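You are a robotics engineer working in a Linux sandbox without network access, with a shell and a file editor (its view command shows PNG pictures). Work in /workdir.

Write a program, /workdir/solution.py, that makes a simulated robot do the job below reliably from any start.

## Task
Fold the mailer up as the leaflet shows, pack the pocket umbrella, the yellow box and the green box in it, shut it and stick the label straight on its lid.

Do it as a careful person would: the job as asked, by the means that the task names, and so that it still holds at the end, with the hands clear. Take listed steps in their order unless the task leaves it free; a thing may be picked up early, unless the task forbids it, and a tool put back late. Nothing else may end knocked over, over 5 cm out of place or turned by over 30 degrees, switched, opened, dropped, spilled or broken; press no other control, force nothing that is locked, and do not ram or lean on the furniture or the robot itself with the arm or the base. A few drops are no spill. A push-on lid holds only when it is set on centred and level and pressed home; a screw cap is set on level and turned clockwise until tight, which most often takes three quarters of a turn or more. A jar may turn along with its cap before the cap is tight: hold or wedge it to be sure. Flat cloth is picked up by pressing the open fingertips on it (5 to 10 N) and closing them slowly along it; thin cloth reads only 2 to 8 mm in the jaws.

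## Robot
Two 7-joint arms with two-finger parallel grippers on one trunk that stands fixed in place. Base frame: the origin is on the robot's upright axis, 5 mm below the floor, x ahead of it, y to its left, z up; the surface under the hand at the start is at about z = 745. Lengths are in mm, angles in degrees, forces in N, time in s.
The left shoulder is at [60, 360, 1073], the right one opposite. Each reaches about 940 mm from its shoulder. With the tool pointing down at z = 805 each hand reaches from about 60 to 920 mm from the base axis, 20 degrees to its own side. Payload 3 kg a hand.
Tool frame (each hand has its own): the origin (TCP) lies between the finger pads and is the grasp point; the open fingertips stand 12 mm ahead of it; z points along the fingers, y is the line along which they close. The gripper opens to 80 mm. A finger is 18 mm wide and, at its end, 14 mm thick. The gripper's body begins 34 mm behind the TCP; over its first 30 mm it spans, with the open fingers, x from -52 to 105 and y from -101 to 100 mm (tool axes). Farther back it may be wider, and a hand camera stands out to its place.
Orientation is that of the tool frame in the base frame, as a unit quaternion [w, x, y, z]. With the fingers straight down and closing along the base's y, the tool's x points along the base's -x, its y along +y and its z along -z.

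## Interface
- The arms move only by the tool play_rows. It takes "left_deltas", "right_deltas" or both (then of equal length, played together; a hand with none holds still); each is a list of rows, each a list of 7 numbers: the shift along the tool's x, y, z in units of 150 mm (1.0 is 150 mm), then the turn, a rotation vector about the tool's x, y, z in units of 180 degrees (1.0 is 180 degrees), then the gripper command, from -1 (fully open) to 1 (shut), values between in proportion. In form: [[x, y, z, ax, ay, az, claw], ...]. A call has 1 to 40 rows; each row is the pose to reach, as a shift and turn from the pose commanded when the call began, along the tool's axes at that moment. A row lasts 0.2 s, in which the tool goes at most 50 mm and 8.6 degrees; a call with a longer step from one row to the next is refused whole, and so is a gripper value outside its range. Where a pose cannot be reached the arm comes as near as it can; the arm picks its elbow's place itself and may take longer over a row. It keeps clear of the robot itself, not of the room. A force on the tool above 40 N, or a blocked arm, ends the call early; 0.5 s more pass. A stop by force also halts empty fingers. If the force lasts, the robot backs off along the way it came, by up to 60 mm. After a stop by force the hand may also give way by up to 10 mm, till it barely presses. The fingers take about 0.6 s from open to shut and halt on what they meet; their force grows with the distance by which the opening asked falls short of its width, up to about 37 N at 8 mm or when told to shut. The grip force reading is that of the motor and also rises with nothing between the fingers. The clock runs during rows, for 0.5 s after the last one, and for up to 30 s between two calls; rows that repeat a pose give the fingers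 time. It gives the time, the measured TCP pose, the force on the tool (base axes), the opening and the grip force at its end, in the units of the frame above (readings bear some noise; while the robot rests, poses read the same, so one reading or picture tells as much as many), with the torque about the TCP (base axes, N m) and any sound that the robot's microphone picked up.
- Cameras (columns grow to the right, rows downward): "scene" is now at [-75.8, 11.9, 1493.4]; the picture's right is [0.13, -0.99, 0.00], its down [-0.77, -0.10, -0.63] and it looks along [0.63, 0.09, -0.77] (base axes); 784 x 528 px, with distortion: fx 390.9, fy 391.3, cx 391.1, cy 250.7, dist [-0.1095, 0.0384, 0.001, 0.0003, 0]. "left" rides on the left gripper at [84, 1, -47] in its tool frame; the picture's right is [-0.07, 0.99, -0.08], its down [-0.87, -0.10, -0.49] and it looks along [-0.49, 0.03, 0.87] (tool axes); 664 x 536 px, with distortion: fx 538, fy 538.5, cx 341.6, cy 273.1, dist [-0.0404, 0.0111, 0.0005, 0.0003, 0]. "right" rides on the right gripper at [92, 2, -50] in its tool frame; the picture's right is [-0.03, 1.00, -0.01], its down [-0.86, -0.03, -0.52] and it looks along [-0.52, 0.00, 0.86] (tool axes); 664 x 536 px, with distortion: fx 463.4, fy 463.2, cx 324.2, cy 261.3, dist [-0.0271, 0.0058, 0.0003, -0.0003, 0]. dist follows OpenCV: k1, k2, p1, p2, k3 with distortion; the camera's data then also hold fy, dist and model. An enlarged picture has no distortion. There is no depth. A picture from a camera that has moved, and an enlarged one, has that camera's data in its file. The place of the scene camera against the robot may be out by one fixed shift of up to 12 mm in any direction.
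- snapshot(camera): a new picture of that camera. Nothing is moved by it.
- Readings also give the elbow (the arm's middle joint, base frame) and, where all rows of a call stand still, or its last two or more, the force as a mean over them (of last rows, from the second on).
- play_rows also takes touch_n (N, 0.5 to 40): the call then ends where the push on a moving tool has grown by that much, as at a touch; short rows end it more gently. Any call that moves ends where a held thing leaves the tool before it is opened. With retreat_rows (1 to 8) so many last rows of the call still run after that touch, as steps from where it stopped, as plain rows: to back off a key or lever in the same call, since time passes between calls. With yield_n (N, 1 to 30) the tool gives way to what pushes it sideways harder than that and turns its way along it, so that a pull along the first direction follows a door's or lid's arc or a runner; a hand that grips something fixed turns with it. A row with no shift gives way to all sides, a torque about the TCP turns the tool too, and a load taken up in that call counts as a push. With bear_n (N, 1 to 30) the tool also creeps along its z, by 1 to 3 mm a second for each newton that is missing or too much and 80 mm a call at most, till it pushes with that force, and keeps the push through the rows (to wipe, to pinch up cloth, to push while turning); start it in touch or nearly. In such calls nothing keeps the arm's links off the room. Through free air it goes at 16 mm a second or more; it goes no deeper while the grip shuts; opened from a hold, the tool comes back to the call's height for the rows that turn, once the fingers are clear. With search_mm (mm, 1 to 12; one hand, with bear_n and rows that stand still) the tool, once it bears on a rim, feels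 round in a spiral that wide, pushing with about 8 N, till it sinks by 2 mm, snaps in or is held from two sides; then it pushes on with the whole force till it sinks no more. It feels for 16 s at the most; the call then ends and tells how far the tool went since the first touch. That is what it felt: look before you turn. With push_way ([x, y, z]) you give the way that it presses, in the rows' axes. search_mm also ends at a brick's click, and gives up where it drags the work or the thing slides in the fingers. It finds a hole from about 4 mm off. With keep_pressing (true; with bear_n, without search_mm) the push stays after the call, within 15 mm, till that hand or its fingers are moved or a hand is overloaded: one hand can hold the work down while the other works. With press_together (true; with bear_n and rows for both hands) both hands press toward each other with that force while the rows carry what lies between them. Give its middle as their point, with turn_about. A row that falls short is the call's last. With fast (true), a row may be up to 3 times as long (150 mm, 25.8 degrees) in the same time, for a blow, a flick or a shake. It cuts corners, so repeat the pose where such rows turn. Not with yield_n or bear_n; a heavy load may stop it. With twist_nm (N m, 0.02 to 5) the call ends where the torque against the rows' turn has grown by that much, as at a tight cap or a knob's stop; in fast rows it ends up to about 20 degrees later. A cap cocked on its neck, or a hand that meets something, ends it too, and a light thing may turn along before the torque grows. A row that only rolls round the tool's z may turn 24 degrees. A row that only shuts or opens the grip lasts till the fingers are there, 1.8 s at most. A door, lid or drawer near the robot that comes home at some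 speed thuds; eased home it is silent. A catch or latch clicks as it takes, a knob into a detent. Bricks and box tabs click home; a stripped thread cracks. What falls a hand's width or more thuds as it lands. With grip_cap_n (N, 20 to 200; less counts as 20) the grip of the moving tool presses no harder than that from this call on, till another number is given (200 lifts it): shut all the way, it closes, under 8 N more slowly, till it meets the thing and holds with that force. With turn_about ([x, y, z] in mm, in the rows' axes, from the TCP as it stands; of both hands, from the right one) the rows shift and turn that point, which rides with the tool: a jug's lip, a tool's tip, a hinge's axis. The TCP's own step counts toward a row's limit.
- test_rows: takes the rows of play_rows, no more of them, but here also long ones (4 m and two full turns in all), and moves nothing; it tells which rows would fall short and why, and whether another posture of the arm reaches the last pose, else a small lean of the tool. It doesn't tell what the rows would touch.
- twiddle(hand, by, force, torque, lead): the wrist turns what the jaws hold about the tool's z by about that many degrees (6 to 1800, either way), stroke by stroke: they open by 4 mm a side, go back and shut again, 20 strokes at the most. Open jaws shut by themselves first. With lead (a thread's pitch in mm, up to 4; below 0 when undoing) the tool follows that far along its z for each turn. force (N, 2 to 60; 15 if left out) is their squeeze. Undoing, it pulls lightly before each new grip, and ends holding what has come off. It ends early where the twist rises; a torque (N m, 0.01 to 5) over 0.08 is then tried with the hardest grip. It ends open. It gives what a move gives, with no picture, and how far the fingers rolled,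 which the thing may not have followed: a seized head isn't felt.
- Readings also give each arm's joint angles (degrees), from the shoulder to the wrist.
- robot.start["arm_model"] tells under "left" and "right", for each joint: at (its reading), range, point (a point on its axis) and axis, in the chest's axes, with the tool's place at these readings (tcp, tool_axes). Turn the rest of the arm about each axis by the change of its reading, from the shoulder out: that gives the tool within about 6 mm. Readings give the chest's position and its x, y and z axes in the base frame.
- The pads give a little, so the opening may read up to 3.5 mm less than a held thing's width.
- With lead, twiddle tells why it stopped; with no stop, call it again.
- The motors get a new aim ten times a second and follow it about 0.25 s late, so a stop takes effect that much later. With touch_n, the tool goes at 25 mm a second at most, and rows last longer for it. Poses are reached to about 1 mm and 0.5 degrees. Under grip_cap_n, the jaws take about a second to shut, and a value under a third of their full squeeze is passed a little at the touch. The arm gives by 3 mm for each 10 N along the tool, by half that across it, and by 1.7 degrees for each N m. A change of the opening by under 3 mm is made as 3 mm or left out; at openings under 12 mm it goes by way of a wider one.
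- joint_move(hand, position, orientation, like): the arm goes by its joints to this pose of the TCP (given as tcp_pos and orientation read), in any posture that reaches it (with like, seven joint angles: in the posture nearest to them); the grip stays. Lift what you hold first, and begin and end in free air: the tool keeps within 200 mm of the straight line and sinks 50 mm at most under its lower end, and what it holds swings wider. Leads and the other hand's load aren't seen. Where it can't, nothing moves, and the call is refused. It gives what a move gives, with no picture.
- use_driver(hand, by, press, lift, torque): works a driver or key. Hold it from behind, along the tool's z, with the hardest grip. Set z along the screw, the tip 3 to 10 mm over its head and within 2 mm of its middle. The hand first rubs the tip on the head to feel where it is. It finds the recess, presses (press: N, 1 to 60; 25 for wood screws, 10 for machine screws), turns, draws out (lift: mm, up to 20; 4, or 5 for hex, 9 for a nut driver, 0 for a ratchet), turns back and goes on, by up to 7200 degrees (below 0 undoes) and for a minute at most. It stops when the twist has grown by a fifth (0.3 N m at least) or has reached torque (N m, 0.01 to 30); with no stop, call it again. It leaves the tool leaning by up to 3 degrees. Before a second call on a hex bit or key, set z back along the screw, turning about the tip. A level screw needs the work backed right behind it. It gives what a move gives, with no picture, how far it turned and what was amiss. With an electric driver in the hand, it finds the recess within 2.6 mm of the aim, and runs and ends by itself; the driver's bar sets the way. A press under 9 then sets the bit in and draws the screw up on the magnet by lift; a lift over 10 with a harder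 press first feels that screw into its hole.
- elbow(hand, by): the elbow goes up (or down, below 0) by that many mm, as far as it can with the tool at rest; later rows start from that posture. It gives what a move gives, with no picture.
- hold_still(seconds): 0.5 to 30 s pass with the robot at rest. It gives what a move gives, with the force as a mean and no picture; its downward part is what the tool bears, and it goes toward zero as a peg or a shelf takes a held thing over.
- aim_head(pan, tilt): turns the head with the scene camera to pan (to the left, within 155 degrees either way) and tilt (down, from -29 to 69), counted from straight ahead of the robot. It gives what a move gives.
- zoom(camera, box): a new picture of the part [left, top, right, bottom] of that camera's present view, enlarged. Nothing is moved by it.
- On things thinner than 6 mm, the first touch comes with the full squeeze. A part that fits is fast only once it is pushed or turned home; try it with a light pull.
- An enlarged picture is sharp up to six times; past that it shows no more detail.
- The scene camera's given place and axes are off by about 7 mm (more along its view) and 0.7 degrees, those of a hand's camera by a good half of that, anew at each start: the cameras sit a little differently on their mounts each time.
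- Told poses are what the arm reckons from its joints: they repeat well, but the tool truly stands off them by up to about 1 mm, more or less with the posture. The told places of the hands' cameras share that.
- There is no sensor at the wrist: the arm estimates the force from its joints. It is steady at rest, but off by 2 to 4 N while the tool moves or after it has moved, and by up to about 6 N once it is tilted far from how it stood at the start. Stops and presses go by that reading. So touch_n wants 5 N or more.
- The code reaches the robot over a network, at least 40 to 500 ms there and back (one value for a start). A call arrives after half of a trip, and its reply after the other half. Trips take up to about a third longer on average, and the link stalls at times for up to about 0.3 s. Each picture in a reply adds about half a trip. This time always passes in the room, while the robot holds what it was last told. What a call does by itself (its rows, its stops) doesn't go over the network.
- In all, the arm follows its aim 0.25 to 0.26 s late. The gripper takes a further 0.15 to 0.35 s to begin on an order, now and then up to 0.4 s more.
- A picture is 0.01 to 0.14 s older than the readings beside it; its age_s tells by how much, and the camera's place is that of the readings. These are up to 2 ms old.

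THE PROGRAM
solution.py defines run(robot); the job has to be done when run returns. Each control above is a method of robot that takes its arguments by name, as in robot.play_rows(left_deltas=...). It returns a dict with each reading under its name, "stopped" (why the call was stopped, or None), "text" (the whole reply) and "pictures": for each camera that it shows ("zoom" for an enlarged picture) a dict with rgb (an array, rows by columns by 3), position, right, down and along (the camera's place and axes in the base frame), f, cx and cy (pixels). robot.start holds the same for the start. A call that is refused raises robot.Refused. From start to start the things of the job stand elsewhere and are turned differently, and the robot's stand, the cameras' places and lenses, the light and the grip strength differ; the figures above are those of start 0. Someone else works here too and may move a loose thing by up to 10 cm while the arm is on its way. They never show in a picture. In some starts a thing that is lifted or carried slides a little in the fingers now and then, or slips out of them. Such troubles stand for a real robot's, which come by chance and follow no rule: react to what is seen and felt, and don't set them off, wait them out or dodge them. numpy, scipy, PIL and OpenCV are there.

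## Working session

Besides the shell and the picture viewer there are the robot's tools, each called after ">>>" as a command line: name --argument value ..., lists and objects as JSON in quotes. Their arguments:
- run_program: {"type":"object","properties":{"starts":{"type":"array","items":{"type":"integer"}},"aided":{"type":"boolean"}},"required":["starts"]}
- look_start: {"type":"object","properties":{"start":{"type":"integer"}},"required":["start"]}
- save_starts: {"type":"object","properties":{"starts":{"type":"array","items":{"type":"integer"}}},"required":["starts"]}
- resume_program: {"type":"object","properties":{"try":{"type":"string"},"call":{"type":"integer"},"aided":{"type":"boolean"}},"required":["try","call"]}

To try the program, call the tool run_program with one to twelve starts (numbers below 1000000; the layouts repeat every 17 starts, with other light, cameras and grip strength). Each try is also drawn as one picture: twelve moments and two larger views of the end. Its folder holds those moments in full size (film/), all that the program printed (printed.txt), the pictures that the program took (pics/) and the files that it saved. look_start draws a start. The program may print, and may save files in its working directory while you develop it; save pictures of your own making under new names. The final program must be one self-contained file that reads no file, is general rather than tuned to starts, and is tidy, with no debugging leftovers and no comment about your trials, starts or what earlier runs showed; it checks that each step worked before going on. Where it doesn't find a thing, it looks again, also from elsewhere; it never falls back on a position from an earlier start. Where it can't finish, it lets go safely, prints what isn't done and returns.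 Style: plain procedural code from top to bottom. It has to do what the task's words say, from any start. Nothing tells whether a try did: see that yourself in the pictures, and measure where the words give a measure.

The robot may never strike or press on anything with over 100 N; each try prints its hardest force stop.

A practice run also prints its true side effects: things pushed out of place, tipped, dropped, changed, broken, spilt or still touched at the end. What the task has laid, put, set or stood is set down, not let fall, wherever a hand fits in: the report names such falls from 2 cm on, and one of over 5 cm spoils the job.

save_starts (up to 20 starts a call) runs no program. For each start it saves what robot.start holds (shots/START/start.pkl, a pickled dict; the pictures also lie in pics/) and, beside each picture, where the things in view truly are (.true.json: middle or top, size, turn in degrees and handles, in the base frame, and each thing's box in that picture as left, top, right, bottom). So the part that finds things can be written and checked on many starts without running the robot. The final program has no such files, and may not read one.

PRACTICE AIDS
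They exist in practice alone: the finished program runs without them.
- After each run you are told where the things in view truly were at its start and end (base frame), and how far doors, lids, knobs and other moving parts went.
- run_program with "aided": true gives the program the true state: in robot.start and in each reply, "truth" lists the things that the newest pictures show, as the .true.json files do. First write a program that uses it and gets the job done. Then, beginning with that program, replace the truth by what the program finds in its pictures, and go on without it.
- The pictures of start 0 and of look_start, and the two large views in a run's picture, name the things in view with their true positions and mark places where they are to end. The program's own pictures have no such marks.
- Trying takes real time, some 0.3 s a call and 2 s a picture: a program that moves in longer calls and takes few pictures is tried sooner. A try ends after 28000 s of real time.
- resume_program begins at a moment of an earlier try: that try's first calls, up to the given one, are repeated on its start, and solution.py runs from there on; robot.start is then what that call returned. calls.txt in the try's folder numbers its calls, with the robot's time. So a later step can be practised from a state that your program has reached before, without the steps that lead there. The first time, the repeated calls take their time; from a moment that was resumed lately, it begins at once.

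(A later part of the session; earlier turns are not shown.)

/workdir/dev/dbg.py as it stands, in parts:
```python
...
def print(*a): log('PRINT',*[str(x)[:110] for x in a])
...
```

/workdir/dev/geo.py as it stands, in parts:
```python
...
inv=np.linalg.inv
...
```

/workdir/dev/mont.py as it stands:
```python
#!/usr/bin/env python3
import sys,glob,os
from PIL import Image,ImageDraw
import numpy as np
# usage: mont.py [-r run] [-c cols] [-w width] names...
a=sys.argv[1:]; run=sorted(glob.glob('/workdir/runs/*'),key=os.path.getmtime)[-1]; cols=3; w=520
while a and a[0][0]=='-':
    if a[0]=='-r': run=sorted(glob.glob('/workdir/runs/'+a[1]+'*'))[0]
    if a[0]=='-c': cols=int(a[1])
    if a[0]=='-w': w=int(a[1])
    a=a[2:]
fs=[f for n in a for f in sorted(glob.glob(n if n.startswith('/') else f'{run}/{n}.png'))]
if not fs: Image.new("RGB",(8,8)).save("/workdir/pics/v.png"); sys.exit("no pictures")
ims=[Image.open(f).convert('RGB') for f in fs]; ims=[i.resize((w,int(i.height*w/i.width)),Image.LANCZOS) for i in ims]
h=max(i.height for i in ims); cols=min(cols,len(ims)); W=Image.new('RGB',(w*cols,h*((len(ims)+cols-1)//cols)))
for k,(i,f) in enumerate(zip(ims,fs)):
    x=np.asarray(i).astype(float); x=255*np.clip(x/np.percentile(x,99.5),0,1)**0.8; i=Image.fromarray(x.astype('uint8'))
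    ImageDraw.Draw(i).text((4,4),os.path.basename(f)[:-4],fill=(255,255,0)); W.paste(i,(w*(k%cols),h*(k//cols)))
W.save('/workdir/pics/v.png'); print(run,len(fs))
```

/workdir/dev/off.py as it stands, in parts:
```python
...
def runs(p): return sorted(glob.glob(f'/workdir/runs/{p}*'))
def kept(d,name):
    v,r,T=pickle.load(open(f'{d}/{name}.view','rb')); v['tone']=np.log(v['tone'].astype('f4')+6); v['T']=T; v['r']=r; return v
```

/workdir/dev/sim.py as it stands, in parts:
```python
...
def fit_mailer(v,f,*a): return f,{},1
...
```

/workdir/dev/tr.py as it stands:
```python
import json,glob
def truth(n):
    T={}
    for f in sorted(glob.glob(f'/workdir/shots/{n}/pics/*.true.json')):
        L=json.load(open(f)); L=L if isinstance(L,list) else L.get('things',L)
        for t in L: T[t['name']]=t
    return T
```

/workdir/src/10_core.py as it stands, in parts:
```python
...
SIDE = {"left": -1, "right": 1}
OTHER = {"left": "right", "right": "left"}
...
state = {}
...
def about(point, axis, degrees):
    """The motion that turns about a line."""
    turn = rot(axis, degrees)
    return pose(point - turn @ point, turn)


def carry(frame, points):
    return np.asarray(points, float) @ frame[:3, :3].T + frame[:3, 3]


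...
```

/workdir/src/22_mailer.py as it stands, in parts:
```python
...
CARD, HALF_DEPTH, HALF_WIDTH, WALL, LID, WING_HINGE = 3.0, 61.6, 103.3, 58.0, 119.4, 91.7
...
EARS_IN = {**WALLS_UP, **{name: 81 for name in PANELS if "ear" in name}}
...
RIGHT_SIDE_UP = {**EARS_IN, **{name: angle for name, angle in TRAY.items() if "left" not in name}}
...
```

>>> run_program --starts '[208,214,216,215,213,217,212,210]' --aided true

```text
start 208: the program ran to its end; ended at 871 s after 429 calls; force stops 0; side effects: none; picture: runs/137_start208/film.png
truly, at the start (base frame, mm): mailer middle [504.0, 141.0, 744.0], turned -97.0 degrees; pocket umbrella middle [662.0, 352.0, 755.0], turned -125.0 degrees; mailer inside top [508.0, 140.0, 745.0], turned -97.0 degrees; yellow box middle [433.0, -137.0, 753.0], turned 158.0 degrees; green box middle [441.0, 425.0, 754.0], turned -64.0 degrees; label middle [566.0, -255.0, 817.0], turned -107.0 degrees; label feeder middle [602.0, -266.0, 780.0], turned -107.0 degrees; mailer right back ear middle [578.0, 4.0, 744.0], turned to 0.0 degrees (shut 90.0, open 0.0); mailer right lid wing middle [671.0, 7.0, 744.0], turned to 0.0 degrees (shut 90.0, open 0.0); mailer right inner wall middle [481.0, -55.0, 744.0], turned to 0.0 degrees (shut 90.0, open 0.0); mailer right wall top middle [485.0, -23.0, 744.0], turned to 0.0 degrees (shut 90.0, open 0.0); mailer right outer wall middle [489.0, 9.0, 744.0], turned to 0.0 degrees (shut 90.0, open 0.0); mailer left front ear middle [431.0, 277.0, 744.0], turned to -0.0 degrees (shut 90.0, open 0.0); mailer lid middle [683.0, 120.0, 744.0], turned to 0.0 degrees (shut 90.0, open 0.0); mailer back wall middle [594.0, 130.0, 744.0], turned to 0.0 degrees (shut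 90.0, open 0.0); mailer left wall top middle [524.0, 304.0, 744.0], turned to 0.0 degrees (shut 90.0, open 0.0)
truly, at the end (base frame, mm): label middle [518.0, 53.0, 801.0], turned -91.0 degrees; mailer left wall top middle [518.0, 176.0, 802.0], turned to 89.3 degrees (shut 90.0, open 0.0); label feeder middle [602.0, -266.0, 780.0], turned -107.0 degrees; tin lid middle [400.0, -822.0, 902.0], turned 180.0 degrees; mailer left outer wall middle [518.0, 179.0, 773.0], turned to 89.5 degrees (shut 90.0, open 0.0); mailer left inner wall middle [518.0, 172.0, 773.0], turned to 90.0 degrees (shut 90.0, open 0.0); grease tin middle [400.0, -822.0, 877.0], turned 180.0 degrees
truly, parts that move: mailer right back ear turns from 90 (shut) to 0 (open) degrees: 0 at the start, 0 to 156.8 on the way, 89.5 at the end; mailer right lid wing turns from 90 (shut) to 0 (open) degrees: 0 at the start, 0 to 120.4 on the way, 88.9 at the end; mailer right inner wall turns from 90 (shut) to 0 (open) degrees: 0 at the start, 0 to 107 on the way, 90.2 at the end; mailer right wall top turns from 90 (shut) to 0 (open) degrees: 0 at the start, 0 to 99.3 on the way, 89.1 at the end; mailer right outer wall turns from 90 (shut) to 0 (open) degrees: 0 at the start, -0.2 to 90.5 on the way, 89.5 at the end; mailer left front ear turns from 90 (shut) to 0 (open) degrees: -0 at the start, -0 to 161.5 on the way, 89.5 at the end; mailer lid turns from 90 (shut) to 0 (open) degrees: 0 at the start, -50 to 91.5 on the way, 91.5 at the end; mailer back wall turns from 90 (shut) to 0 (open) degrees: 0 at the start, 0 to 91.3 on the way, 90.7 at the end

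start 214: the program ran to its end; ended at 96 s after 52 calls; force stops 0; side effects: none; picture: runs/137_start214/film.png
truly, at the start (base frame, mm): mailer middle [406.0, 46.0, 748.0], turned -75.0 degrees; pocket umbrella middle [410.0, 414.0, 760.0], turned -107.0 degrees; mailer inside top [410.0, 47.0, 750.0], turned -75.0 degrees; yellow box middle [516.0, 348.0, 758.0], turned 144.0 degrees; green box middle [302.0, -269.0, 759.0], turned -22.0 degrees; label middle [381.0, -331.0, 822.0], turned -113.0 degrees; mailer left back ear middle [458.0, 193.0, 748.0], turned to 0.0 degrees (shut 90.0, open 0.0); mailer left inner wall middle [354.0, 236.0, 748.0], turned to 0.0 degrees (shut 90.0, open 0.0); mailer left wall top middle [362.0, 205.0, 748.0], turned to 0.0 degrees (shut 90.0, open 0.0); mailer left outer wall middle [371.0, 174.0, 748.0], turned to 0.0 degrees (shut 90.0, open 0.0); mailer left lid wing middle [550.0, 204.0, 748.0], turned to 0.0 degrees (shut 90.0, open 0.0); mailer right inner wall middle [458.0, -143.0, 748.0], turned to 0.0 degrees (shut 90.0, open 0.0); mailer right back ear middle [526.0, -53.0, 748.0], turned to 0.0 degrees (shut 90.0, open 0.0); mailer right lid wing middle [611.0, -15.0, 748.0], turned to 0.0 degrees (shut 90.0, open 0.0); leaflet middle [836.0, 6.0, 879.0], turned -97.0 degrees; mailer back wall middle [493.0, 71.0, 748.0], turned to -0.0 degrees (shut 90.0, open 0.0)
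truly, at the end (base frame, mm): mailer middle [406.0, 47.0, 748.0], turned -75.0 degrees; mailer inside top [410.0, 48.0, 750.0], turned -75.0 degrees; green box middle [272.0, -314.0, 759.0], turned -24.0 degrees; label middle [381.0, -331.0, 822.0], turned -113.0 degrees; label feeder middle [416.0, -346.0, 784.0], turned -113.0 degrees; mailer right front ear middle [354.0, -100.0, 748.0], turned to 0.0 degrees (shut 90.0, open 0.0); mailer right inner wall middle [459.0, -143.0, 748.0], turned to -0.0 degrees (shut 90.0, open 0.0); mailer right wall top middle [450.0, -112.0, 748.0], turned to -0.0 degrees (shut 90.0, open 0.0); mailer right outer wall middle [442.0, -81.0, 748.0], turned to 0.0 degrees (shut 90.0, open 0.0); mailer front wall middle [319.0, 23.0, 748.0], turned to 0.0 degrees (shut 90.0, open 0.0); mailer right back ear middle [526.0, -52.0, 748.0], turned to 0.0 degrees (shut 90.0, open 0.0); mailer back wall middle [494.0, 71.0, 748.0], turned to -0.0 degrees (shut 90.0, open 0.0); mailer left front ear middle [286.0, 145.0, 748.0], turned to 0.0 degrees (shut 90.0, open 0.0); mailer right lid wing middle [611.0, -15.0, 748.0], turned to 0.0 degrees (shut 90.0, open 0.0)
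truly, parts that move: mailer left back ear turns from 90 (shut) to 0 (open) degrees: 0 at the start, 0 to 0 on the way, 0 at the end; mailer left inner wall turns from 90 (shut) to 0 (open) degrees: 0 at the start, 0 to 0 on the way, -0 at the end; mailer left wall top turns from 90 (shut) to 0 (open) degrees: 0 at the start, 0 to 0 on the way, -0 at the end; mailer left outer wall turns from 90 (shut) to 0 (open) degrees: 0 at the start, 0 to 0 on the way, 0 at the end; mailer left lid wing turns from 90 (shut) to 0 (open) degrees: 0 at the start, 0 to 0 on the way, 0 at the end; mailer right inner wall turns from 90 (shut) to 0 (open) degrees: 0 at the start, 0 to 0 on the way, -0 at the end; mailer right back ear turns from 90 (shut) to 0 (open) degrees: 0 at the start, 0 to 0 on the way, 0 at the end; mailer right lid wing turns from 90 (shut) to 0 (open) degrees: 0 at the start, 0 to 0 on the way, 0 at the end

start 216: the program ran to its end; ended at 936 s after 471 calls; force stops 1, the hardest at 40 N; side effects: none; picture: runs/137_start216/film.png
truly, at the start (base frame, mm): mailer middle [644.0, -81.0, 750.0], turned 70.0 degrees; pocket umbrella middle [554.0, 376.0, 762.0], turned -14.0 degrees; mailer inside top [640.0, -79.0, 752.0], turned 70.0 degrees; yellow box middle [574.0, 222.0, 760.0], turned 81.0 degrees; green box middle [447.0, -356.0, 760.0], turned -126.0 degrees; label middle [537.0, -423.0, 824.0], turned -80.0 degrees; label feeder middle [574.0, -416.0, 786.0], turned -80.0 degrees; mailer left inner wall middle [575.0, -265.0, 750.0], turned to 0.0 degrees (shut 90.0, open 0.0); mailer left wall top middle [586.0, -235.0, 750.0], turned to 0.0 degrees (shut 90.0, open 0.0); mailer right back ear middle [605.0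, 70.0, 750.0], turned to 0.0 degrees (shut 90.0, open 0.0); mailer right inner wall middle [713.0, 104.0, 750.0], turned to 0.0 degrees (shut 90.0, open 0.0); mailer right wall top middle [702.0, 74.0, 750.0], turned to 0.0 degrees (shut 90.0, open 0.0); mailer left outer wall middle [598.0, -205.0, 750.0], turned to 0.0 degrees (shut 90.0, open 0.0); mailer right outer wall middle [690.0, 43.0, 750.0], turned to 0.0 degrees (shut 90.0, open 0.0); mailer left back ear middle [516.0, -169.0, 750.0], turned to 0.0 degrees (shut 90.0, open 0.0); mailer right lid wing middle [514.0, 89.0, 750.0], turned to 0.0 degrees (shut 90.0, open 0.0)
truly, at the end (base frame, mm): label middle [522.0, -30.0, 808.0], turned -88.0 degrees; label feeder middle [574.0, -416.0, 786.0], turned -80.0 degrees
truly, parts that move: mailer left inner wall turns from 90 (shut) to 0 (open) degrees: 0 at the start, 0 to 108.6 on the way, 90.1 at the end; mailer left wall top turns from 90 (shut) to 0 (open) degrees: 0 at the start, 0 to 99.3 on the way, 89.2 at the end; mailer right back ear turns from 90 (shut) to 0 (open) degrees: 0 at the start, 0 to 154.8 on the way, 89.5 at the end; mailer right inner wall turns from 90 (shut) to 0 (open) degrees: 0 at the start, 0 to 108.5 on the way, 89.7 at the end; mailer right wall top turns from 90 (shut) to 0 (open) degrees: 0 at the start, 0 to 99.2 on the way, 89.6 at the end; mailer left outer wall turns from 90 (shut) to 0 (open) degrees: 0 at the start, 0 to 90.5 on the way, 89.5 at the end; mailer right outer wall turns from 90 (shut) to 0 (open) degrees: 0 at the start, 0 to 90.5 on the way, 89.5 at the end; mailer left back ear turns from 90 (shut) to 0 (open) degrees: 0 at the start, 0 to 158.5 on the way, 89.5 at the end

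start 215: the program ran to its end; ended at 911 s after 436 calls; force stops 0; side effects: none; picture: runs/137_start215/film.png
truly, at the start (base frame, mm): mailer middle [467.0, 166.0, 743.0], turned -2.0 degrees; pocket umbrella middle [528.0, 591.0, 754.0], turned 119.0 degrees; mailer inside top [467.0, 170.0, 744.0], turned -2.0 degrees; yellow box middle [287.0, 550.0, 753.0], turned -53.0 degrees; green box middle [323.0, -83.0, 753.0], turned -81.0 degrees; label middle [490.0, -182.0, 816.0], turned -85.0 degrees; mailer tuck flap middle [476.0, 431.0, 743.0], turned to -0.0 degrees (shut 90.0, open 0.0); mailer right front ear middle [591.0, 73.0, 743.0], turned to -0.0 degrees (shut 90.0, open 0.0); mailer front wall middle [464.0, 76.0, 743.0], turned to 0.0 degrees (shut 90.0, open 0.0); mailer lid middle [473.0, 346.0, 743.0], turned to -0.0 degrees (shut 90.0, open 0.0); mailer right outer wall middle [600.0, 162.0, 743.0], turned to 0.0 degrees (shut 90.0, open 0.0); mailer left lid wing middle [360.0, 351.0, 743.0], turned to 0.0 degrees (shut 90.0, open 0.0); mailer right wall top middle [632.0, 161.0, 743.0], turned to 0.0 degrees (shut 90.0, open 0.0); mailer right lid wing middle [587.0, 343.0, 743.0], turned to 0.0 degrees (shut 90.0, open 0.0); mailer right inner wall middle [664.0, 160.0, 743.0], turned to 0.0 degrees (shut 90.0, open 0.0); label feeder middle [527.0, -179.0, 779.0], turned -85.0 degrees
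truly, at the end (base frame, mm): label middle [495.0, 132.0, 800.0], turned -91.0 degrees; mailer left wall top middle [494.0, 256.0, 801.0], turned to 90.5 degrees (shut 90.0, open 0.0); mailer left outer wall middle [494.0, 259.0, 772.0], turned to 89.5 degrees (shut 90.0, open 0.0); mailer left inner wall middle [494.0, 252.0, 772.0], turned to 88.8 degrees (shut 90.0, open 0.0); mailer lid middle [496.0, 156.0, 798.0], turned to 91.5 degrees (shut 90.0, open 0.0); mailer front wall middle [433.0, 155.0, 771.0], turned to 89.4 degrees (shut 90.0, open 0.0); label feeder middle [527.0, -179.0, 779.0], turned -85.0 degrees; mailer tuck flap middle [436.0, 155.0, 770.0], turned to 88.0 degrees (shut 90.0, open 0.0)
truly, parts that move: mailer tuck flap turns from 90 (shut) to 0 (open) degrees: -0 at the start, -0.9 to 113.8 on the way, 88 at the end; mailer right front ear turns from 90 (shut) to 0 (open) degrees: -0 at the start, -0 to 158.1 on the way, 89.5 at the end; mailer front wall turns from 90 (shut) to 0 (open) degrees: 0 at the start, 0 to 89.5 on the way, 89.4 at the end; mailer lid turns from 90 (shut) to 0 (open) degrees: -0 at the start, -54.6 to 91.5 on the way, 91.5 at the end; mailer right outer wall turns from 90 (shut) to 0 (open) degrees: 0 at the start, 0 to 90.5 on the way, 89.5 at the end; mailer left lid wing turns from 90 (shut) to 0 (open) degrees: 0 at the start, -0.8 to 120.1 on the way, 88.9 at the end; mailer right wall top turns from 90 (shut) to 0 (open) degrees: 0 at the start, 0 to 99.1 on the way, 88.6 at the end; mailer right lid wing turns from 90 (shut) to 0 (open) degrees: 0 at the start, 0 to 120.5 on the way, 88.9 at the end

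start 213: the program ran to its end; ended at 206 s after 119 calls; force stops 0; side effects: um box front is still touched; picture: runs/137_start213/film.png
truly, at the start (base frame, mm): mailer middle [426.0, 68.0, 740.0], turned -72.0 degrees; pocket umbrella middle [650.0, 374.0, 751.0], turned -84.0 degrees; mailer inside top [430.0, 69.0, 742.0], turned -72.0 degrees; yellow box middle [426.0, 417.0, 750.0], turned -126.0 degrees; green box middle [464.0, -199.0, 751.0], turned 44.0 degrees; label middle [628.0, -191.0, 814.0], turned -86.0 degrees; mailer right outer wall middle [466.0, -58.0, 740.0], turned to 0.0 degrees (shut 90.0, open 0.0); mailer right wall top middle [476.0, -89.0, 740.0], turned to 0.0 degrees (shut 90.0, open 0.0); mailer right inner wall middle [485.0, -119.0, 740.0], turned to 0.0 degrees (shut 90.0, open 0.0); mailer right back ear middle [550.0, -26.0, 740.0], turned to 0.0 degrees (shut 90.0, open 0.0); mailer right front ear middle [379.0, -80.0, 740.0], turned to -0.0 degrees (shut 90.0, open 0.0); mailer back wall middle [513.0, 95.0, 740.0], turned to -0.0 degrees (shut 90.0, open 0.0); mailer right lid wing middle [633.0, 14.0, 740.0], turned to 0.0 degrees (shut 90.0, open 0.0); mailer front wall middle [340.0, 41.0, 740.0], turned to 0.0 degrees (shut 90.0, open 0.0); label feeder middle [666.0, -188.0, 776.0], turned -86.0 degrees; mailer lid middle [597.0, 122.0, 740.0], turned to -0.0 degrees (shut 90.0, open 0.0)
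truly, at the end (base frame, mm): mailer middle [565.0, 163.0, 740.0], turned -90.0 degrees; pocket umbrella middle [617.0, 520.0, 751.0], turned -84.0 degrees; yellow box middle [414.0, 510.0, 750.0], turned -125.0 degrees; green box middle [436.0, -292.0, 751.0], turned 44.0 degrees; label middle [628.0, -191.0, 814.0], turned -86.0 degrees; mailer right front ear middle [494.0, 36.0, 766.0], turned to 0.1 degrees (shut 90.0, open 0.0); mailer front wall middle [494.0, 163.0, 767.0], turned to 71.7 degrees (shut 90.0, open 0.0); mailer right outer wall middle [564.0, 31.0, 740.0], turned to 0.3 degrees (shut 90.0, open 0.0); mailer right wall top middle [564.0, -2.0, 740.0], turned to 0.0 degrees (shut 90.0, open 0.0); mailer left front ear middle [495.0, 291.0, 766.0], turned to 0.0 degrees (shut 90.0, open 0.0); mailer right inner wall middle [564.0, -33.0, 741.0], turned to 0.0 degrees (shut 90.0, open 0.0); mailer back wall middle [645.0, 163.0, 762.0], turned to 49.8 degrees (shut 90.0, open 0.0); mailer left inner wall middle [565.0, 360.0, 740.0], turned to 0.0 degrees (shut 90.0, open 0.0); mailer left wall top middle [565.0, 328.0, 740.0], turned to 0.1 degrees (shut 90.0, open 0.0); mailer left outer wall middle [565.0, 296.0, 740.0], turned to 0.2 degrees (shut 90.0, open 0.0); mailer right lid wing middle [703.0, 49.0, 831.0], turned to 0.4 degrees (shut 90.0, open 0.0)
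truly, parts that move: mailer right outer wall turns from 90 (shut) to 0 (open) degrees: 0 at the start, -0.1 to 0.4 on the way, 0.3 at the end; mailer right wall top turns from 90 (shut) to 0 (open) degrees: 0 at the start, 0 to 0 on the way, 0 at the end; mailer right inner wall turns from 90 (shut) to 0 (open) degrees: 0 at the start, 0 to 0 on the way, 0 at the end; mailer right back ear turns from 90 (shut) to 0 (open) degrees: 0 at the start, 0 to 0.2 on the way, 0.2 at the end; mailer right front ear turns from 90 (shut) to 0 (open) degrees: -0 at the start, -0 to 0.1 on the way, 0.1 at the end; mailer back wall turns from 90 (shut) to 0 (open) degrees: -0 at the start, -0 to 70.7 on the way, 49.8 at the end; mailer right lid wing turns from 90 (shut) to 0 (open) degrees: 0 at the start, 0 to 0.4 on the way, 0.4 at the end; mailer front wall turns from 90 (shut) to 0 (open) degrees: 0 at the start, 0 to 89.7 on the way, 71.7 at the end

start 217: the program ran to its end; ended at 303 s after 156 calls; force stops 0; side effects: um box front is still touched; picture: runs/137_start217/film.png
truly, at the start (base frame, mm): mailer middle [637.0, -44.0, 739.0], turned 141.0 degrees; pocket umbrella middle [770.0, 370.0, 750.0], turned 63.0 degrees; mailer inside top [634.0, -47.0, 741.0], turned 141.0 degrees; yellow box middle [581.0, -418.0, 748.0], turned 56.0 degrees; green box middle [634.0, 238.0, 750.0], turned -59.0 degrees; label middle [756.0, -347.0, 813.0], turned -80.0 degrees; mailer right front ear middle [594.0, 105.0, 739.0], turned to -0.0 degrees (shut 90.0, open 0.0); mailer right inner wall middle [484.0, 79.0, 739.0], turned to 0.0 degrees (shut 90.0, open 0.0); mailer right wall top middle [508.0, 59.0, 739.0], turned to 0.0 degrees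 (shut 90.0, open 0.0); mailer tuck flap middle [471.0, -250.0, 739.0], turned to -0.0 degrees (shut 90.0, open 0.0); mailer right outer wall middle [533.0, 39.0, 739.0], turned to 0.0 degrees (shut 90.0, open 0.0); mailer lid middle [524.0, -184.0, 739.0], turned to -0.0 degrees (shut 90.0, open 0.0); mailer right lid wing middle [435.0, -114.0, 739.0], turned to 0.0 degrees (shut 90.0, open 0.0); mailer left lid wing middle [612.0, -256.0, 739.0], turned to 0.0 degrees (shut 90.0, open 0.0); mailer front wall middle [693.0, 26.0, 739.0], turned to 0.0 degrees (shut 90.0, open 0.0); mailer right back ear middle [482.0, -34.0, 739.0], turned to 0.0 degrees (shut 90.0, open 0.0)
truly, at the end (base frame, mm): mailer middle [573.0, 1.0, 740.0], turned -89.0 degrees; pocket umbrella middle [770.0, 370.0, 750.0], turned 63.0 degrees; mailer inside top [577.0, 2.0, 741.0], turned -89.0 degrees; yellow box middle [581.0, -418.0, 748.0], turned 56.0 degrees; green box middle [625.0, 397.0, 750.0], turned -59.0 degrees; mailer left front ear middle [535.0, 104.0, 768.0], turned to 82.6 degrees (shut 90.0, open 0.0); mailer front wall middle [510.0, 1.0, 769.0], turned to 87.2 degrees (shut 90.0, open 0.0); mailer left outer wall middle [570.0, 134.0, 740.0], turned to 0.9 degrees (shut 90.0, open 0.0); mailer left wall top middle [570.0, 166.0, 740.0], turned to 0.0 degrees (shut 90.0, open 0.0); mailer left back ear middle [629.0, 106.0, 778.0], turned to 81.8 degrees (shut 90.0, open 0.0); mailer right inner wall middle [576.0, -195.0, 741.0], turned to 0.0 degrees (shut 90.0, open 0.0); mailer left inner wall middle [569.0, 198.0, 740.0], turned to -0.0 degrees (shut 90.0, open 0.0); mailer right wall top middle [575.0, -163.0, 741.0], turned to -0.0 degrees (shut 90.0,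 open 0.0); mailer right outer wall middle [575.0, -131.0, 740.0], turned to 0.0 degrees (shut 90.0, open 0.0); mailer right front ear middle [539.0, -103.0, 769.0], turned to 81.8 degrees (shut 90.0, open 0.0); mailer back wall middle [653.0, 3.0, 762.0], turned to 50.8 degrees (shut 90.0, open 0.0)
truly, parts that move: mailer right front ear turns from 90 (shut) to 0 (open) degrees: -0 at the start, -0 to 160.1 on the way, 81.8 at the end; mailer right inner wall turns from 90 (shut) to 0 (open) degrees: 0 at the start, 0 to 0 on the way, 0 at the end; mailer right wall top turns from 90 (shut) to 0 (open) degrees: 0 at the start, 0 to 0 on the way, -0 at the end; mailer tuck flap turns from 90 (shut) to 0 (open) degrees: -0 at the start, -0 to -0 on the way, -0 at the end; mailer right outer wall turns from 90 (shut) to 0 (open) degrees: 0 at the start, -0.4 to 0.3 on the way, 0 at the end; mailer lid turns from 90 (shut) to 0 (open) degrees: -0 at the start, -0.3 to 1.4 on the way, -0.3 at the end; mailer right lid wing turns from 90 (shut) to 0 (open) degrees: 0 at the start, 0 to 0.5 on the way, 0.5 at the end; mailer left lid wing turns from 90 (shut) to 0 (open) degrees: 0 at the start, 0 to 0.2 on the way, 0.2 at the end

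start 212: the program ran to its end; ended at 900 s after 452 calls; force stops 0; side effects: none; picture: runs/137_start212/film.png
truly, at the start (base frame, mm): mailer middle [424.0, -41.0, 732.0], turned -76.0 degrees; pocket umbrella middle [516.0, 371.0, 743.0], turned 130.0 degrees; mailer inside top [428.0, -40.0, 734.0], turned -76.0 degrees; yellow box middle [290.0, 270.0, 741.0], turned -67.0 degrees; green box middle [353.0, -289.0, 742.0], turned 146.0 degrees; label middle [626.0, -342.0, 806.0], turned -96.0 degrees; mailer right inner wall middle [473.0, -232.0, 732.0], turned to 0.0 degrees (shut 90.0, open 0.0); mailer right wall top middle [465.0, -201.0, 732.0], turned to 0.0 degrees (shut 90.0, open 0.0); mailer right outer wall middle [457.0, -170.0, 732.0], turned to 0.0 degrees (shut 90.0, open 0.0); mailer right back ear middle [542.0, -143.0, 732.0], turned to 0.0 degrees (shut 90.0, open 0.0); label feeder middle [664.0, -346.0, 768.0], turned -96.0 degrees; mailer right front ear middle [369.0, -186.0, 732.0], turned to -0.0 degrees (shut 90.0, open 0.0); mailer right lid wing middle [627.0, -107.0, 732.0], turned to 0.0 degrees (shut 90.0, open 0.0); mailer left back ear middle [480.0, 104.0, 732.0], turned to 0.0 degrees (shut 90.0, open 0.0); mailer back wall middle [512.0, -19.0, 732.0], turned to -0.0 degrees (shut 90.0, open 0.0); mailer left lid wing middle [572.0, 113.0, 732.0], turned to 0.0 degrees (shut 90.0, open 0.0)
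truly, at the end (base frame, mm): label middle [523.0, -29.0, 790.0], turned -90.0 degrees; label feeder middle [664.0, -346.0, 768.0], turned -96.0 degrees
truly, parts that move: mailer right inner wall turns from 90 (shut) to 0 (open) degrees: 0 at the start, 0 to 107.4 on the way, 89.2 at the end; mailer right wall top turns from 90 (shut) to 0 (open) degrees: 0 at the start, 0 to 99.4 on the way, 90.1 at the end; mailer right outer wall turns from 90 (shut) to 0 (open) degrees: 0 at the start, 0 to 90.5 on the way, 89.5 at the end; mailer right back ear turns from 90 (shut) to 0 (open) degrees: 0 at the start, 0 to 156 on the way, 89.5 at the end; mailer right front ear turns from 90 (shut) to 0 (open) degrees: -0 at the start, -0 to 155.8 on the way, 89.5 at the end; mailer right lid wing turns from 90 (shut) to 0 (open) degrees: 0 at the start, 0 to 121 on the way, 88.9 at the end; mailer left back ear turns from 90 (shut) to 0 (open) degrees: 0 at the start, 0 to 157.7 on the way, 89.5 at the end; mailer back wall turns from 90 (shut) to 0 (open) degrees: -0 at the start, -0 to 119 on the way, 90.7 at the end

start 210: the program ran to its end; ended at 921 s after 445 calls; force stops 0; side effects: none; picture: runs/137_start210/film.png
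truly, at the start (base frame, mm): mailer middle [528.0, -36.0, 751.0], turned -25.0 degrees; pocket umbrella middle [555.0, 336.0, 763.0], turned 100.0 degrees; mailer inside top [530.0, -32.0, 753.0], turned -25.0 degrees; yellow box middle [526.0, -251.0, 761.0], turned -72.0 degrees; green box middle [448.0, 327.0, 761.0], turned -53.0 degrees; label middle [624.0, -331.0, 825.0], turned -70.0 degrees; mailer left lid wing middle [503.0, 176.0, 751.0], turned to 0.0 degrees (shut 90.0, open 0.0); mailer lid middle [605.0, 126.0, 751.0], turned to -0.0 degrees (shut 90.0, open 0.0); mailer tuck flap middle [641.0, 203.0, 751.0], turned to -0.0 degrees (shut 90.0, open 0.0); mailer left back ear middle [451.0, 99.0, 751.0], turned to 0.0 degrees (shut 90.0, open 0.0); mailer back wall middle [567.0, 46.0, 751.0], turned to -0.0 degrees (shut 90.0, open 0.0); label feeder middle [660.0, -317.0, 787.0], turned -70.0 degrees; mailer left outer wall middle [408.0, 20.0, 751.0], turned to 0.0 degrees (shut 90.0, open 0.0); mailer right lid wing middle [708.0, 79.0, 751.0], turned to 0.0 degrees (shut 90.0, open 0.0); mailer left wall top middle [379.0, 34.0, 751.0], turned to 0.0 degrees (shut 90.0, open 0.0); mailer left inner wall middle [350.0, 48.0, 751.0], turned to 0.0 degrees (shut 90.0, open 0.0)
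truly, at the end (base frame, mm): label middle [522.0, -22.0, 809.0], turned -93.0 degrees; label feeder middle [660.0, -317.0, 787.0], turned -70.0 degrees
truly, parts that move: mailer left lid wing turns from 90 (shut) to 0 (open) degrees: 0 at the start, 0 to 119.9 on the way, 88.9 at the end; mailer lid turns from 90 (shut) to 0 (open) degrees: -0 at the start, -26.9 to 91.5 on the way, 91.5 at the end; mailer tuck flap turns from 90 (shut) to 0 (open) degrees: -0 at the start, -1.2 to 113.2 on the way, 88 at the end; mailer left back ear turns from 90 (shut) to 0 (open) degrees: 0 at the start, 0 to 158.3 on the way, 89.5 at the end; mailer back wall turns from 90 (shut) to 0 (open) degrees: -0 at the start, -0 to 91.3 on the way, 90.7 at the end; mailer left outer wall turns from 90 (shut) to 0 (open) degrees: 0 at the start, 0 to 90.5 on the way, 89.5 at the end; mailer right lid wing turns from 90 (shut) to 0 (open) degrees: 0 at the start, 0 to 120.3 on the way, 88.9 at the end; mailer left wall top turns from 90 (shut) to 0 (open) degrees: 0 at the start, 0 to 99.4 on the way, 89.8 at the end
```

```bash
cd /workdir && T=60 W=220 dev/lg | grep -v "^insp\|^held\|blank \[\|cal \|label on box\|^swivel"; grep -h -o "insp tipped.*" runs/137*/log.txt | tr '\n' ';'
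```

```text
/workdir/runs/137_start208
[38 survey] again pocket umbrella
[94 turn_blank] insp pinch [-73.8  -0.8  23.1] [-1.4 -3.1  1.7] 2.8 [4]
[109 raise_walls] regrip [7.7 0.6]
[144 fold_all_ears] insp tipped 0.44 53 8
[190 fold_right_side] swivel left [-22.9  19.1  14.  135.3  51.5  53.2 -56.2]
[227 fold_left_side]   items pocket [-1.4 25.  16. ] y2 t0 yellow [-44.6 -21.8  14. ] y0 t0 green  [ 46.5 -29.2  15. ] y-1 t0
[306 pack] #368 locate [518.  75. -90.] 0.52 err [ 1.1  0.   1.  -0.3]
[429 press_label] 
/workdir/runs/137_start210
<90 push_blank lj4=175>  #92 push_blank l e[10.6  3.9] F[-1  2  4] g0.0[  3   7  11 173 -47   3 -21] r e[6.8 0.3] F[ 0 -1 -2] g0.0[ 44  23 -10 137  12  19  17] out of reach ['left hand out of reach, approached as far as 
<93 withdraw lj4=174>  #93 withdraw l e[201.1   0.2] F[-2  0  2] g0.0[ -3   6  18 173 -47   3 -22] out of reach ["left hand out of reach, approached as far as the arm can: row 1 (row 1: the arm would meet the robot's bod
[98 turn_blank] insp pinch [-73.2   0.1  22.9] [1.2 0.  3. ] 2.7 [4]
[115 raise_walls] regrip [8.  0.5]
[146 fold_all_ears] insp tipped 0.47 53 9
[191 fold_right_side] insp tipped 0.5 52 8
[228 fold_left_side] again green box
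  items pocket [-4.2 22.8 16. ] y10 t0 yellow [-48.4 -31.6  14. ] y1 t0 green  [ 46.5 -26.6  14. ] y0 t0
[320 pack] #384 locate [521.   3. -92.] 0.52 err [-0.3 -0.2  0.5 -0.2]
[445 press_label] 
/workdir/runs/137_start212
[98 turn_blank] insp pinch [-74.5   0.3  15.7] [ 1.1 -2.7  3. ] 2.8 [7, 119]
[115 raise_walls] insp 0.65 [1.5 1.6 0.3] [-0.3  1.3  0.3] [51]
[142 fold_all_ears] swivel right [-12.6  18.8  19.  139.6  69.3  42.1 -56.1]
[188 fold_right_side] insp tipped 0.62 50 8
[224 fold_left_side]  #245 bring l e[35.8  0.4] F[ 2 -2 -1] g30.4[  0  15  12 146 -11  18 -67] stopped in row 13 (left hand): the held thing left 
PRINT Trying again: the left arm stopped: stopped in row 13 (left hand): the held thing left the tool; the commanded
  items pocket [-2.9 25.9 15. ] y3 t0 yellow [ 48.9 -26.3  13. ] y1 t0 green  [-47.1 -27.7  14. ] y1 t0
[452 press_label] 
/workdir/runs/137_start213
[96 turn_blank] insp pinch [-75.5  -0.3  22.7] [1.2 0.7 2.5] 2.8 [4]
[111 raise_walls] regrip [8.2 0.2]
EXC Trouble('the front wall is not in the right hand') [('run', 1831), ('steps', 1808), ('fold_all_ears', 1341), ('set_down', 1171), ('pinch', 1162)]
#119 pic 01exc b=49.8 f=71.7 ('at', [1, 18, 0], 0)
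/workdir/runs/137_start214
[38 survey] again green box
EXC Refused('it found no way there; nothing moved') [('run', 1831), ('steps', 1808), ('clear_room', 1007), ('park', 989), ('take', 951), ('swing', 184), ('f', 1722), ('call', 68), ('_answer', 54)]
#52 pic 02exc  ('at', [-1, 1, -1], 0)
/workdir/runs/137_start215
<79 push_blank lj4=173> <83 push_blank lj6=-29> <84 withdraw lj6=-33>  #84 withdraw l e[115.5   0.5] F[0 0 0] g0.0[  23   22  -24  133 -163  -32  102] out of reach ['left hand out of reach, approached as far as the arm c
[102 turn_blank] insp pinch [-74.   -0.3  15.4] [0.7 1.8 5.7] 2.8 [7, 118]
[119 raise_walls] insp 0.6 [-0.1  0.2  0.6] [0.2 0.4 0.6] [50]
<129 fold_ears lj4=170> [146 fold_all_ears] insp tipped 0.41 54 9
[192 fold_right_side] insp tipped 0.5 50 8
[229 fold_left_side]   items pocket [-5.5 27.9 16. ] y6 t0 yellow [ 47.5 -27.2  15. ] y0 t0 green  [-44.5 -27.8  15. ] y0 t0
[312 pack] #374 locate [496. 155. -89.] 0.46 err [0.8 0.6 0.6 0.7]
[436 press_label] 
/workdir/runs/137_start216
 #115 push_blank l e[3.6 0.4] F[ 0 -2  1] g2.2[ -9  34  19 125 -26  24 -60] r e[1.7 0.4] F[0 0 0] g0.0[ 53  24 -12 144  25  12  19] stopped in row 9 (left hand): force at 40 N (the r 
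[122 turn_blank] insp pinch [-75.1   0.4  17.1] [ 0.6 -1.1  3.2] 2.8 [7]
[137 raise_walls] insp 0.58 [1.2 0.6 0.7] [1.4 0.3 0.7] [48]
[165 fold_all_ears] insp tipped 0.39 50 9
[212 fold_right_side] insp tipped 0.58 52 8
[248 fold_left_side]  #317 bring r e[269.2  42.6] F[ 0  1 -1] g43.6[  1  30  -2 108   2  41  10] stopped in row 9 (right hand): the held thing left ['heard: thud']
PRINT Trying again: the right arm stopped: stopped in row 9 (right hand): the held thing left the tool; the commande
  items pocket [-1. 26. 16.] y7 t0 yellow [ 48. -30.  14.] y0 t0 green  [-48. -25.  14.] y0 t0
[471 press_label] 
/workdir/runs/137_start217
[82 turn_blank] insp pinch [-74.9  -0.6  22.5] [1.7 0.  1.5] 2.8 [4, 122]
[100 raise_walls] regrip [7.2 0.4]
[130 fold_all_ears] insp tipped 0.36 34 9
EXC Trouble('the right outer wall could not be lifted') [('run', 1831), ('steps', 1808), ('fold_right_side', 1350), ('crease_door', 1250)]
#156 pic 08exc b=50.8 f=87.2 beR=79.6 feR=81.8 ('at', [0, 3, 1], 0)
insp tipped 0.44 53 8;insp tipped 0.41 53 8;insp tipped 0.47 53 9;insp tipped 0.5 52 8;insp tipped 0.42 56 9;insp tipped 0.62 50 8;insp tipped 0.41 54 9;insp tipped 0.5 50 8;insp tipped 0.39 50 9;insp tipped 0.58 52 8;insp tipped 0.36 34 9;insp tipped 0.35 34 9;insp tipped 0.36 33 9;
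```

```bash
cd /workdir; tail -14 runs/137_start214/calls.txt | tr '\n' ';'; ls runs/137_start214 runs/137_start217
dev/mont.py -c 3 -w 520 /workdir/runs/137_start214/0*.png /workdir/runs/137_start214/film/$(ls runs/137_start214/film | tail -1) /workdir/runs/137_start217/02tipped0.png /workdir/runs/137_start208/*tipped0.png
```

```text
38 77.6 s zoom;39 82.7 s joint_move;40 84.6 s play_rows;41 84.9 s snapshot;42 85.5 s zoom;43 87.7 s play_rows;44 88.1 s snapshot;45 90.2 s play_rows;46 91.6 s joint_move;47 93.0 s play_rows;48 93.5 s snapshot;49 94.0 s zoom;50 95.3 s snapshot;51 95.8 s zoom;runs/137_start214:
01moved0.png
01moved0.view
02exc0.png
02exc0.view
calls.txt
film
film.png
log.txt
pics
printed.txt
solution.py
survey.state

runs/137_start217:
01inspect0.png
01inspect0.view
02tipped0.png
02tipped0.view
03inspect0.png
03inspect0.view
04tipped0.png
04tipped0.view
05inspect0.png
05inspect0.view
06tipped0.png
06tipped0.view
07inspect0.png
07inspect0.view
08exc0.png
08exc0.view
calls.txt
clear_room.state
film
film.png
fold_all_ears.state
log.txt
pics
printed.txt
raise_walls.state
solution.py
survey.state
turn_blank.state
/workdir/runs/137_start215 6
```

View /workdir/pics/v.png

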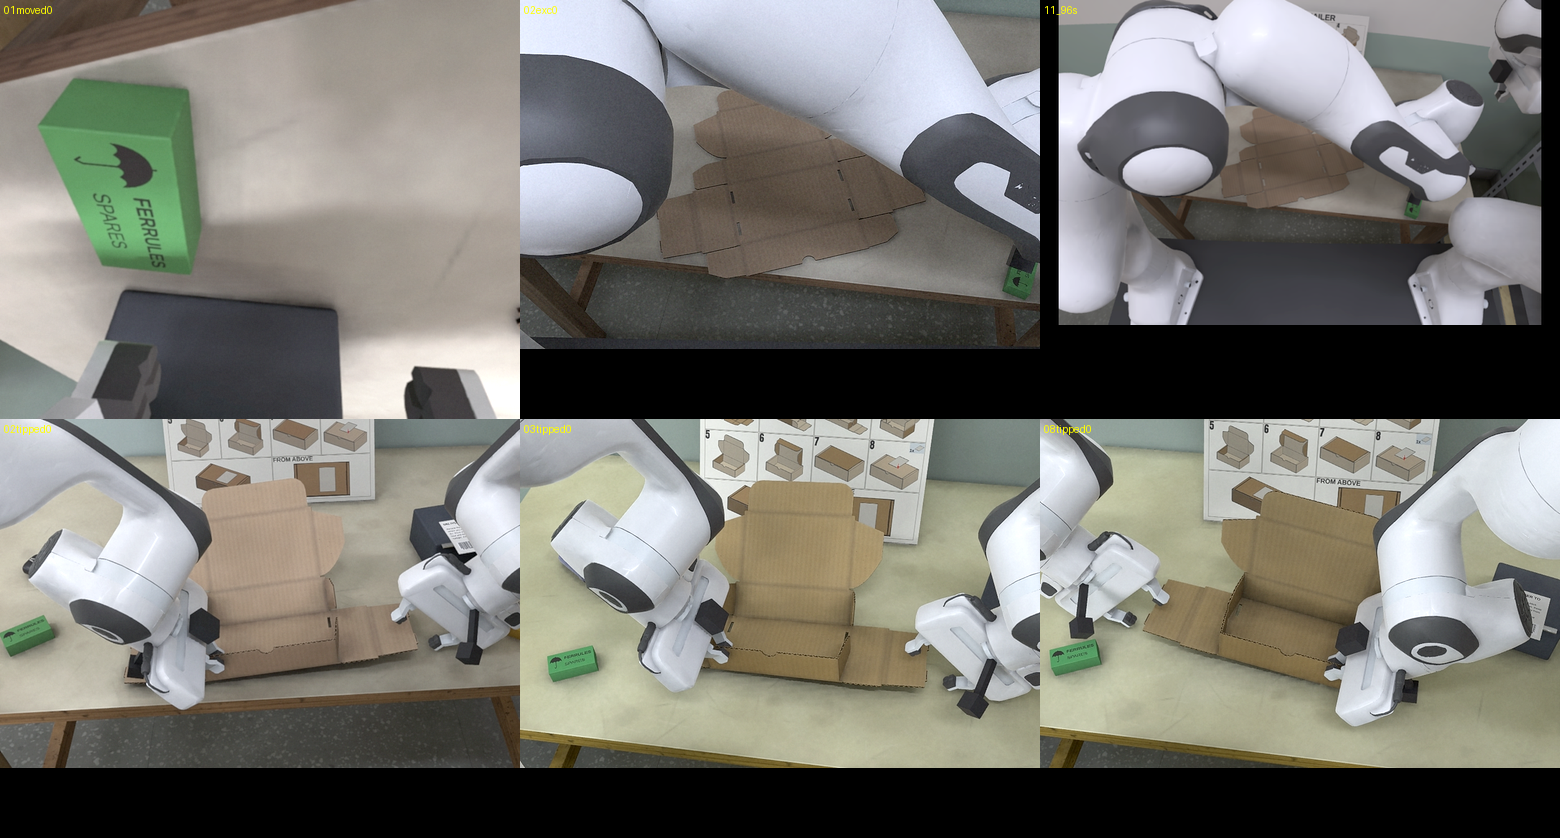

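```bash
cd /workdir/dev && cat > t57.py <<'E'
exec(open('off.py').read())
cases=[(os.path.dirname(f),os.path.basename(f)[:-5]) for f in sorted(glob.glob('/workdir/runs/13[47]*/*tipped0.view'))]
cases+=[(d,sorted(f for f in os.listdir(d) if f.endswith('inspect0.view'))[1][:-5]) for d in runs('137_start217')]
for d,name in cases:
    v=kept(d,name); state.update(v['state']); B=state['box']
    holder='left' if state['opening']['left']==0 else 'right'; side=SIDE[holder]; edge,folds=(225,EARS_IN) if holder=='left' else (HALF_WIDTH,RIGHT_SIDE_UP)
    T=B@about([side*edge,0,0],side*Y,np.degrees(48/(edge+225))); out=[]
    t=v['T'].get(f'mailer {OTHER[holder]} inner wall'); 
    for T0,fr,loose in ((T,[5,0,5,0,4,0],['back wall']),(T,[5,0,5,5,4,0],['back wall','front wall']),(T@about(-HALF_DEPTH*Y,X,-5*(holder=='left')),[5,0,5,4,4,0],['front wall'])):
        F,f,s=fit_mailer([v],T0,fr,folds,loose,(25,14,8,4))
        out.append(f"{s:.2f} r{-side*(edge+225)*F[2,0]:3.0f} h{carry(inv(B)@F,[-side*225,-15,0])[2]:3.0f}")
    print(d[-12:],name[:5],holder[0],v['T']['mailer']['tilt'],carry(inv(B),t['centre']).round() if t else None,carry(inv(B),v['T']['mailer']['centre']).round(),' | '.join(out))
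E
python3 t57.py
```

```text
134_start146 01tip r 3 [-190.    5.   15.] [6. 1. 5.] 0.59 r 21 h 21 | 0.61 r 22 h 21 | 0.61 r 22 h 20
134_start146 03tip r 8 [-194.    3.   44.] [ 1.  0. 15.] 0.53 r 52 h 50 | 0.51 r 52 h 50 | 0.52 r 52 h 50
137_start208 03tip l 8 [193.   3.  38.] [-3.  1. 18.] 0.44 r 53 h 50 | 0.62 r 50 h 44 | 0.60 r 49 h 44
137_start208 08tip r 8 [-190.    2.   45.] [ 5.  0. 16.] 0.41 r 53 h 54 | 0.45 r 56 h 55 | 0.32 r 60 h 56
137_start210 02tip l 9 [193.   4.  39.] [-3.  2. 19.] 0.47 r 53 h 51 | 0.64 r 52 h 46 | 0.60 r 50 h 46
137_start210 07tip r 8 [-190.    6.   45.] [ 5.  3. 16.] 0.50 r 52 h 53 | 0.54 r 51 h 53 | 0.49 r 50 h 52
137_start212 02tip l 9 [194.   0.  41.] [-1. -1. 19.] 0.42 r 56 h 51 | 0.57 r 55 h 45 | 0.57 r 54 h 45
137_start212 07tip r 8 [-191.    4.   44.] [ 3.  1. 16.] 0.62 r 50 h 51 | 0.61 r 50 h 51 | 0.61 r 48 h 50
137_start215 02tip l 9 [194.   3.  40.] [-1.  2. 19.] 0.41 r 54 h 55 | 0.70 r 53 h 48 | 0.69 r 53 h 48
137_start215 07tip r 8 [-190.    2.   43.] [ 5. -0. 15.] 0.50 r 50 h 49 | 0.45 r 51 h 49 | 0.46 r 49 h 48
137_start216 02tip l 9 [193.   1.  38.] [-2.  0. 18.] 0.39 r 50 h 47 | 0.58 r 52 h 43 | 0.59 r 53 h 44
137_start216 07tip r 8 [-190.    4.   46.] [ 4.  1. 16.] 0.58 r 52 h 52 | 0.53 r 53 h 52 | 0.35 r 53 h 52
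137_start217 02tip l 9 [194.   5.  40.] [-1.  2. 19.] 0.36 r 34 h 38 | 0.55 r 59 h 49 | 0.56 r 58 h 49
137_start217 04tip l 9 [194.   5.  39.] [-1.  2. 19.] 0.35 r 34 h 38 | 0.55 r 58 h 49 | 0.54 r 56 h 48
137_start217 06tip l 9 [194.   4.  40.] [-2.  2. 19.] 0.36 r 33 h 37 | 0.55 r 58 h 48 | 0.54 r 56 h 48
137_start217 03ins l 0 [196.   6.   1.] [-0.  2.  1.] 0.62 r  7 h  8 | 0.62 r 10 h  9 | 0.63 r 11 h 11
```

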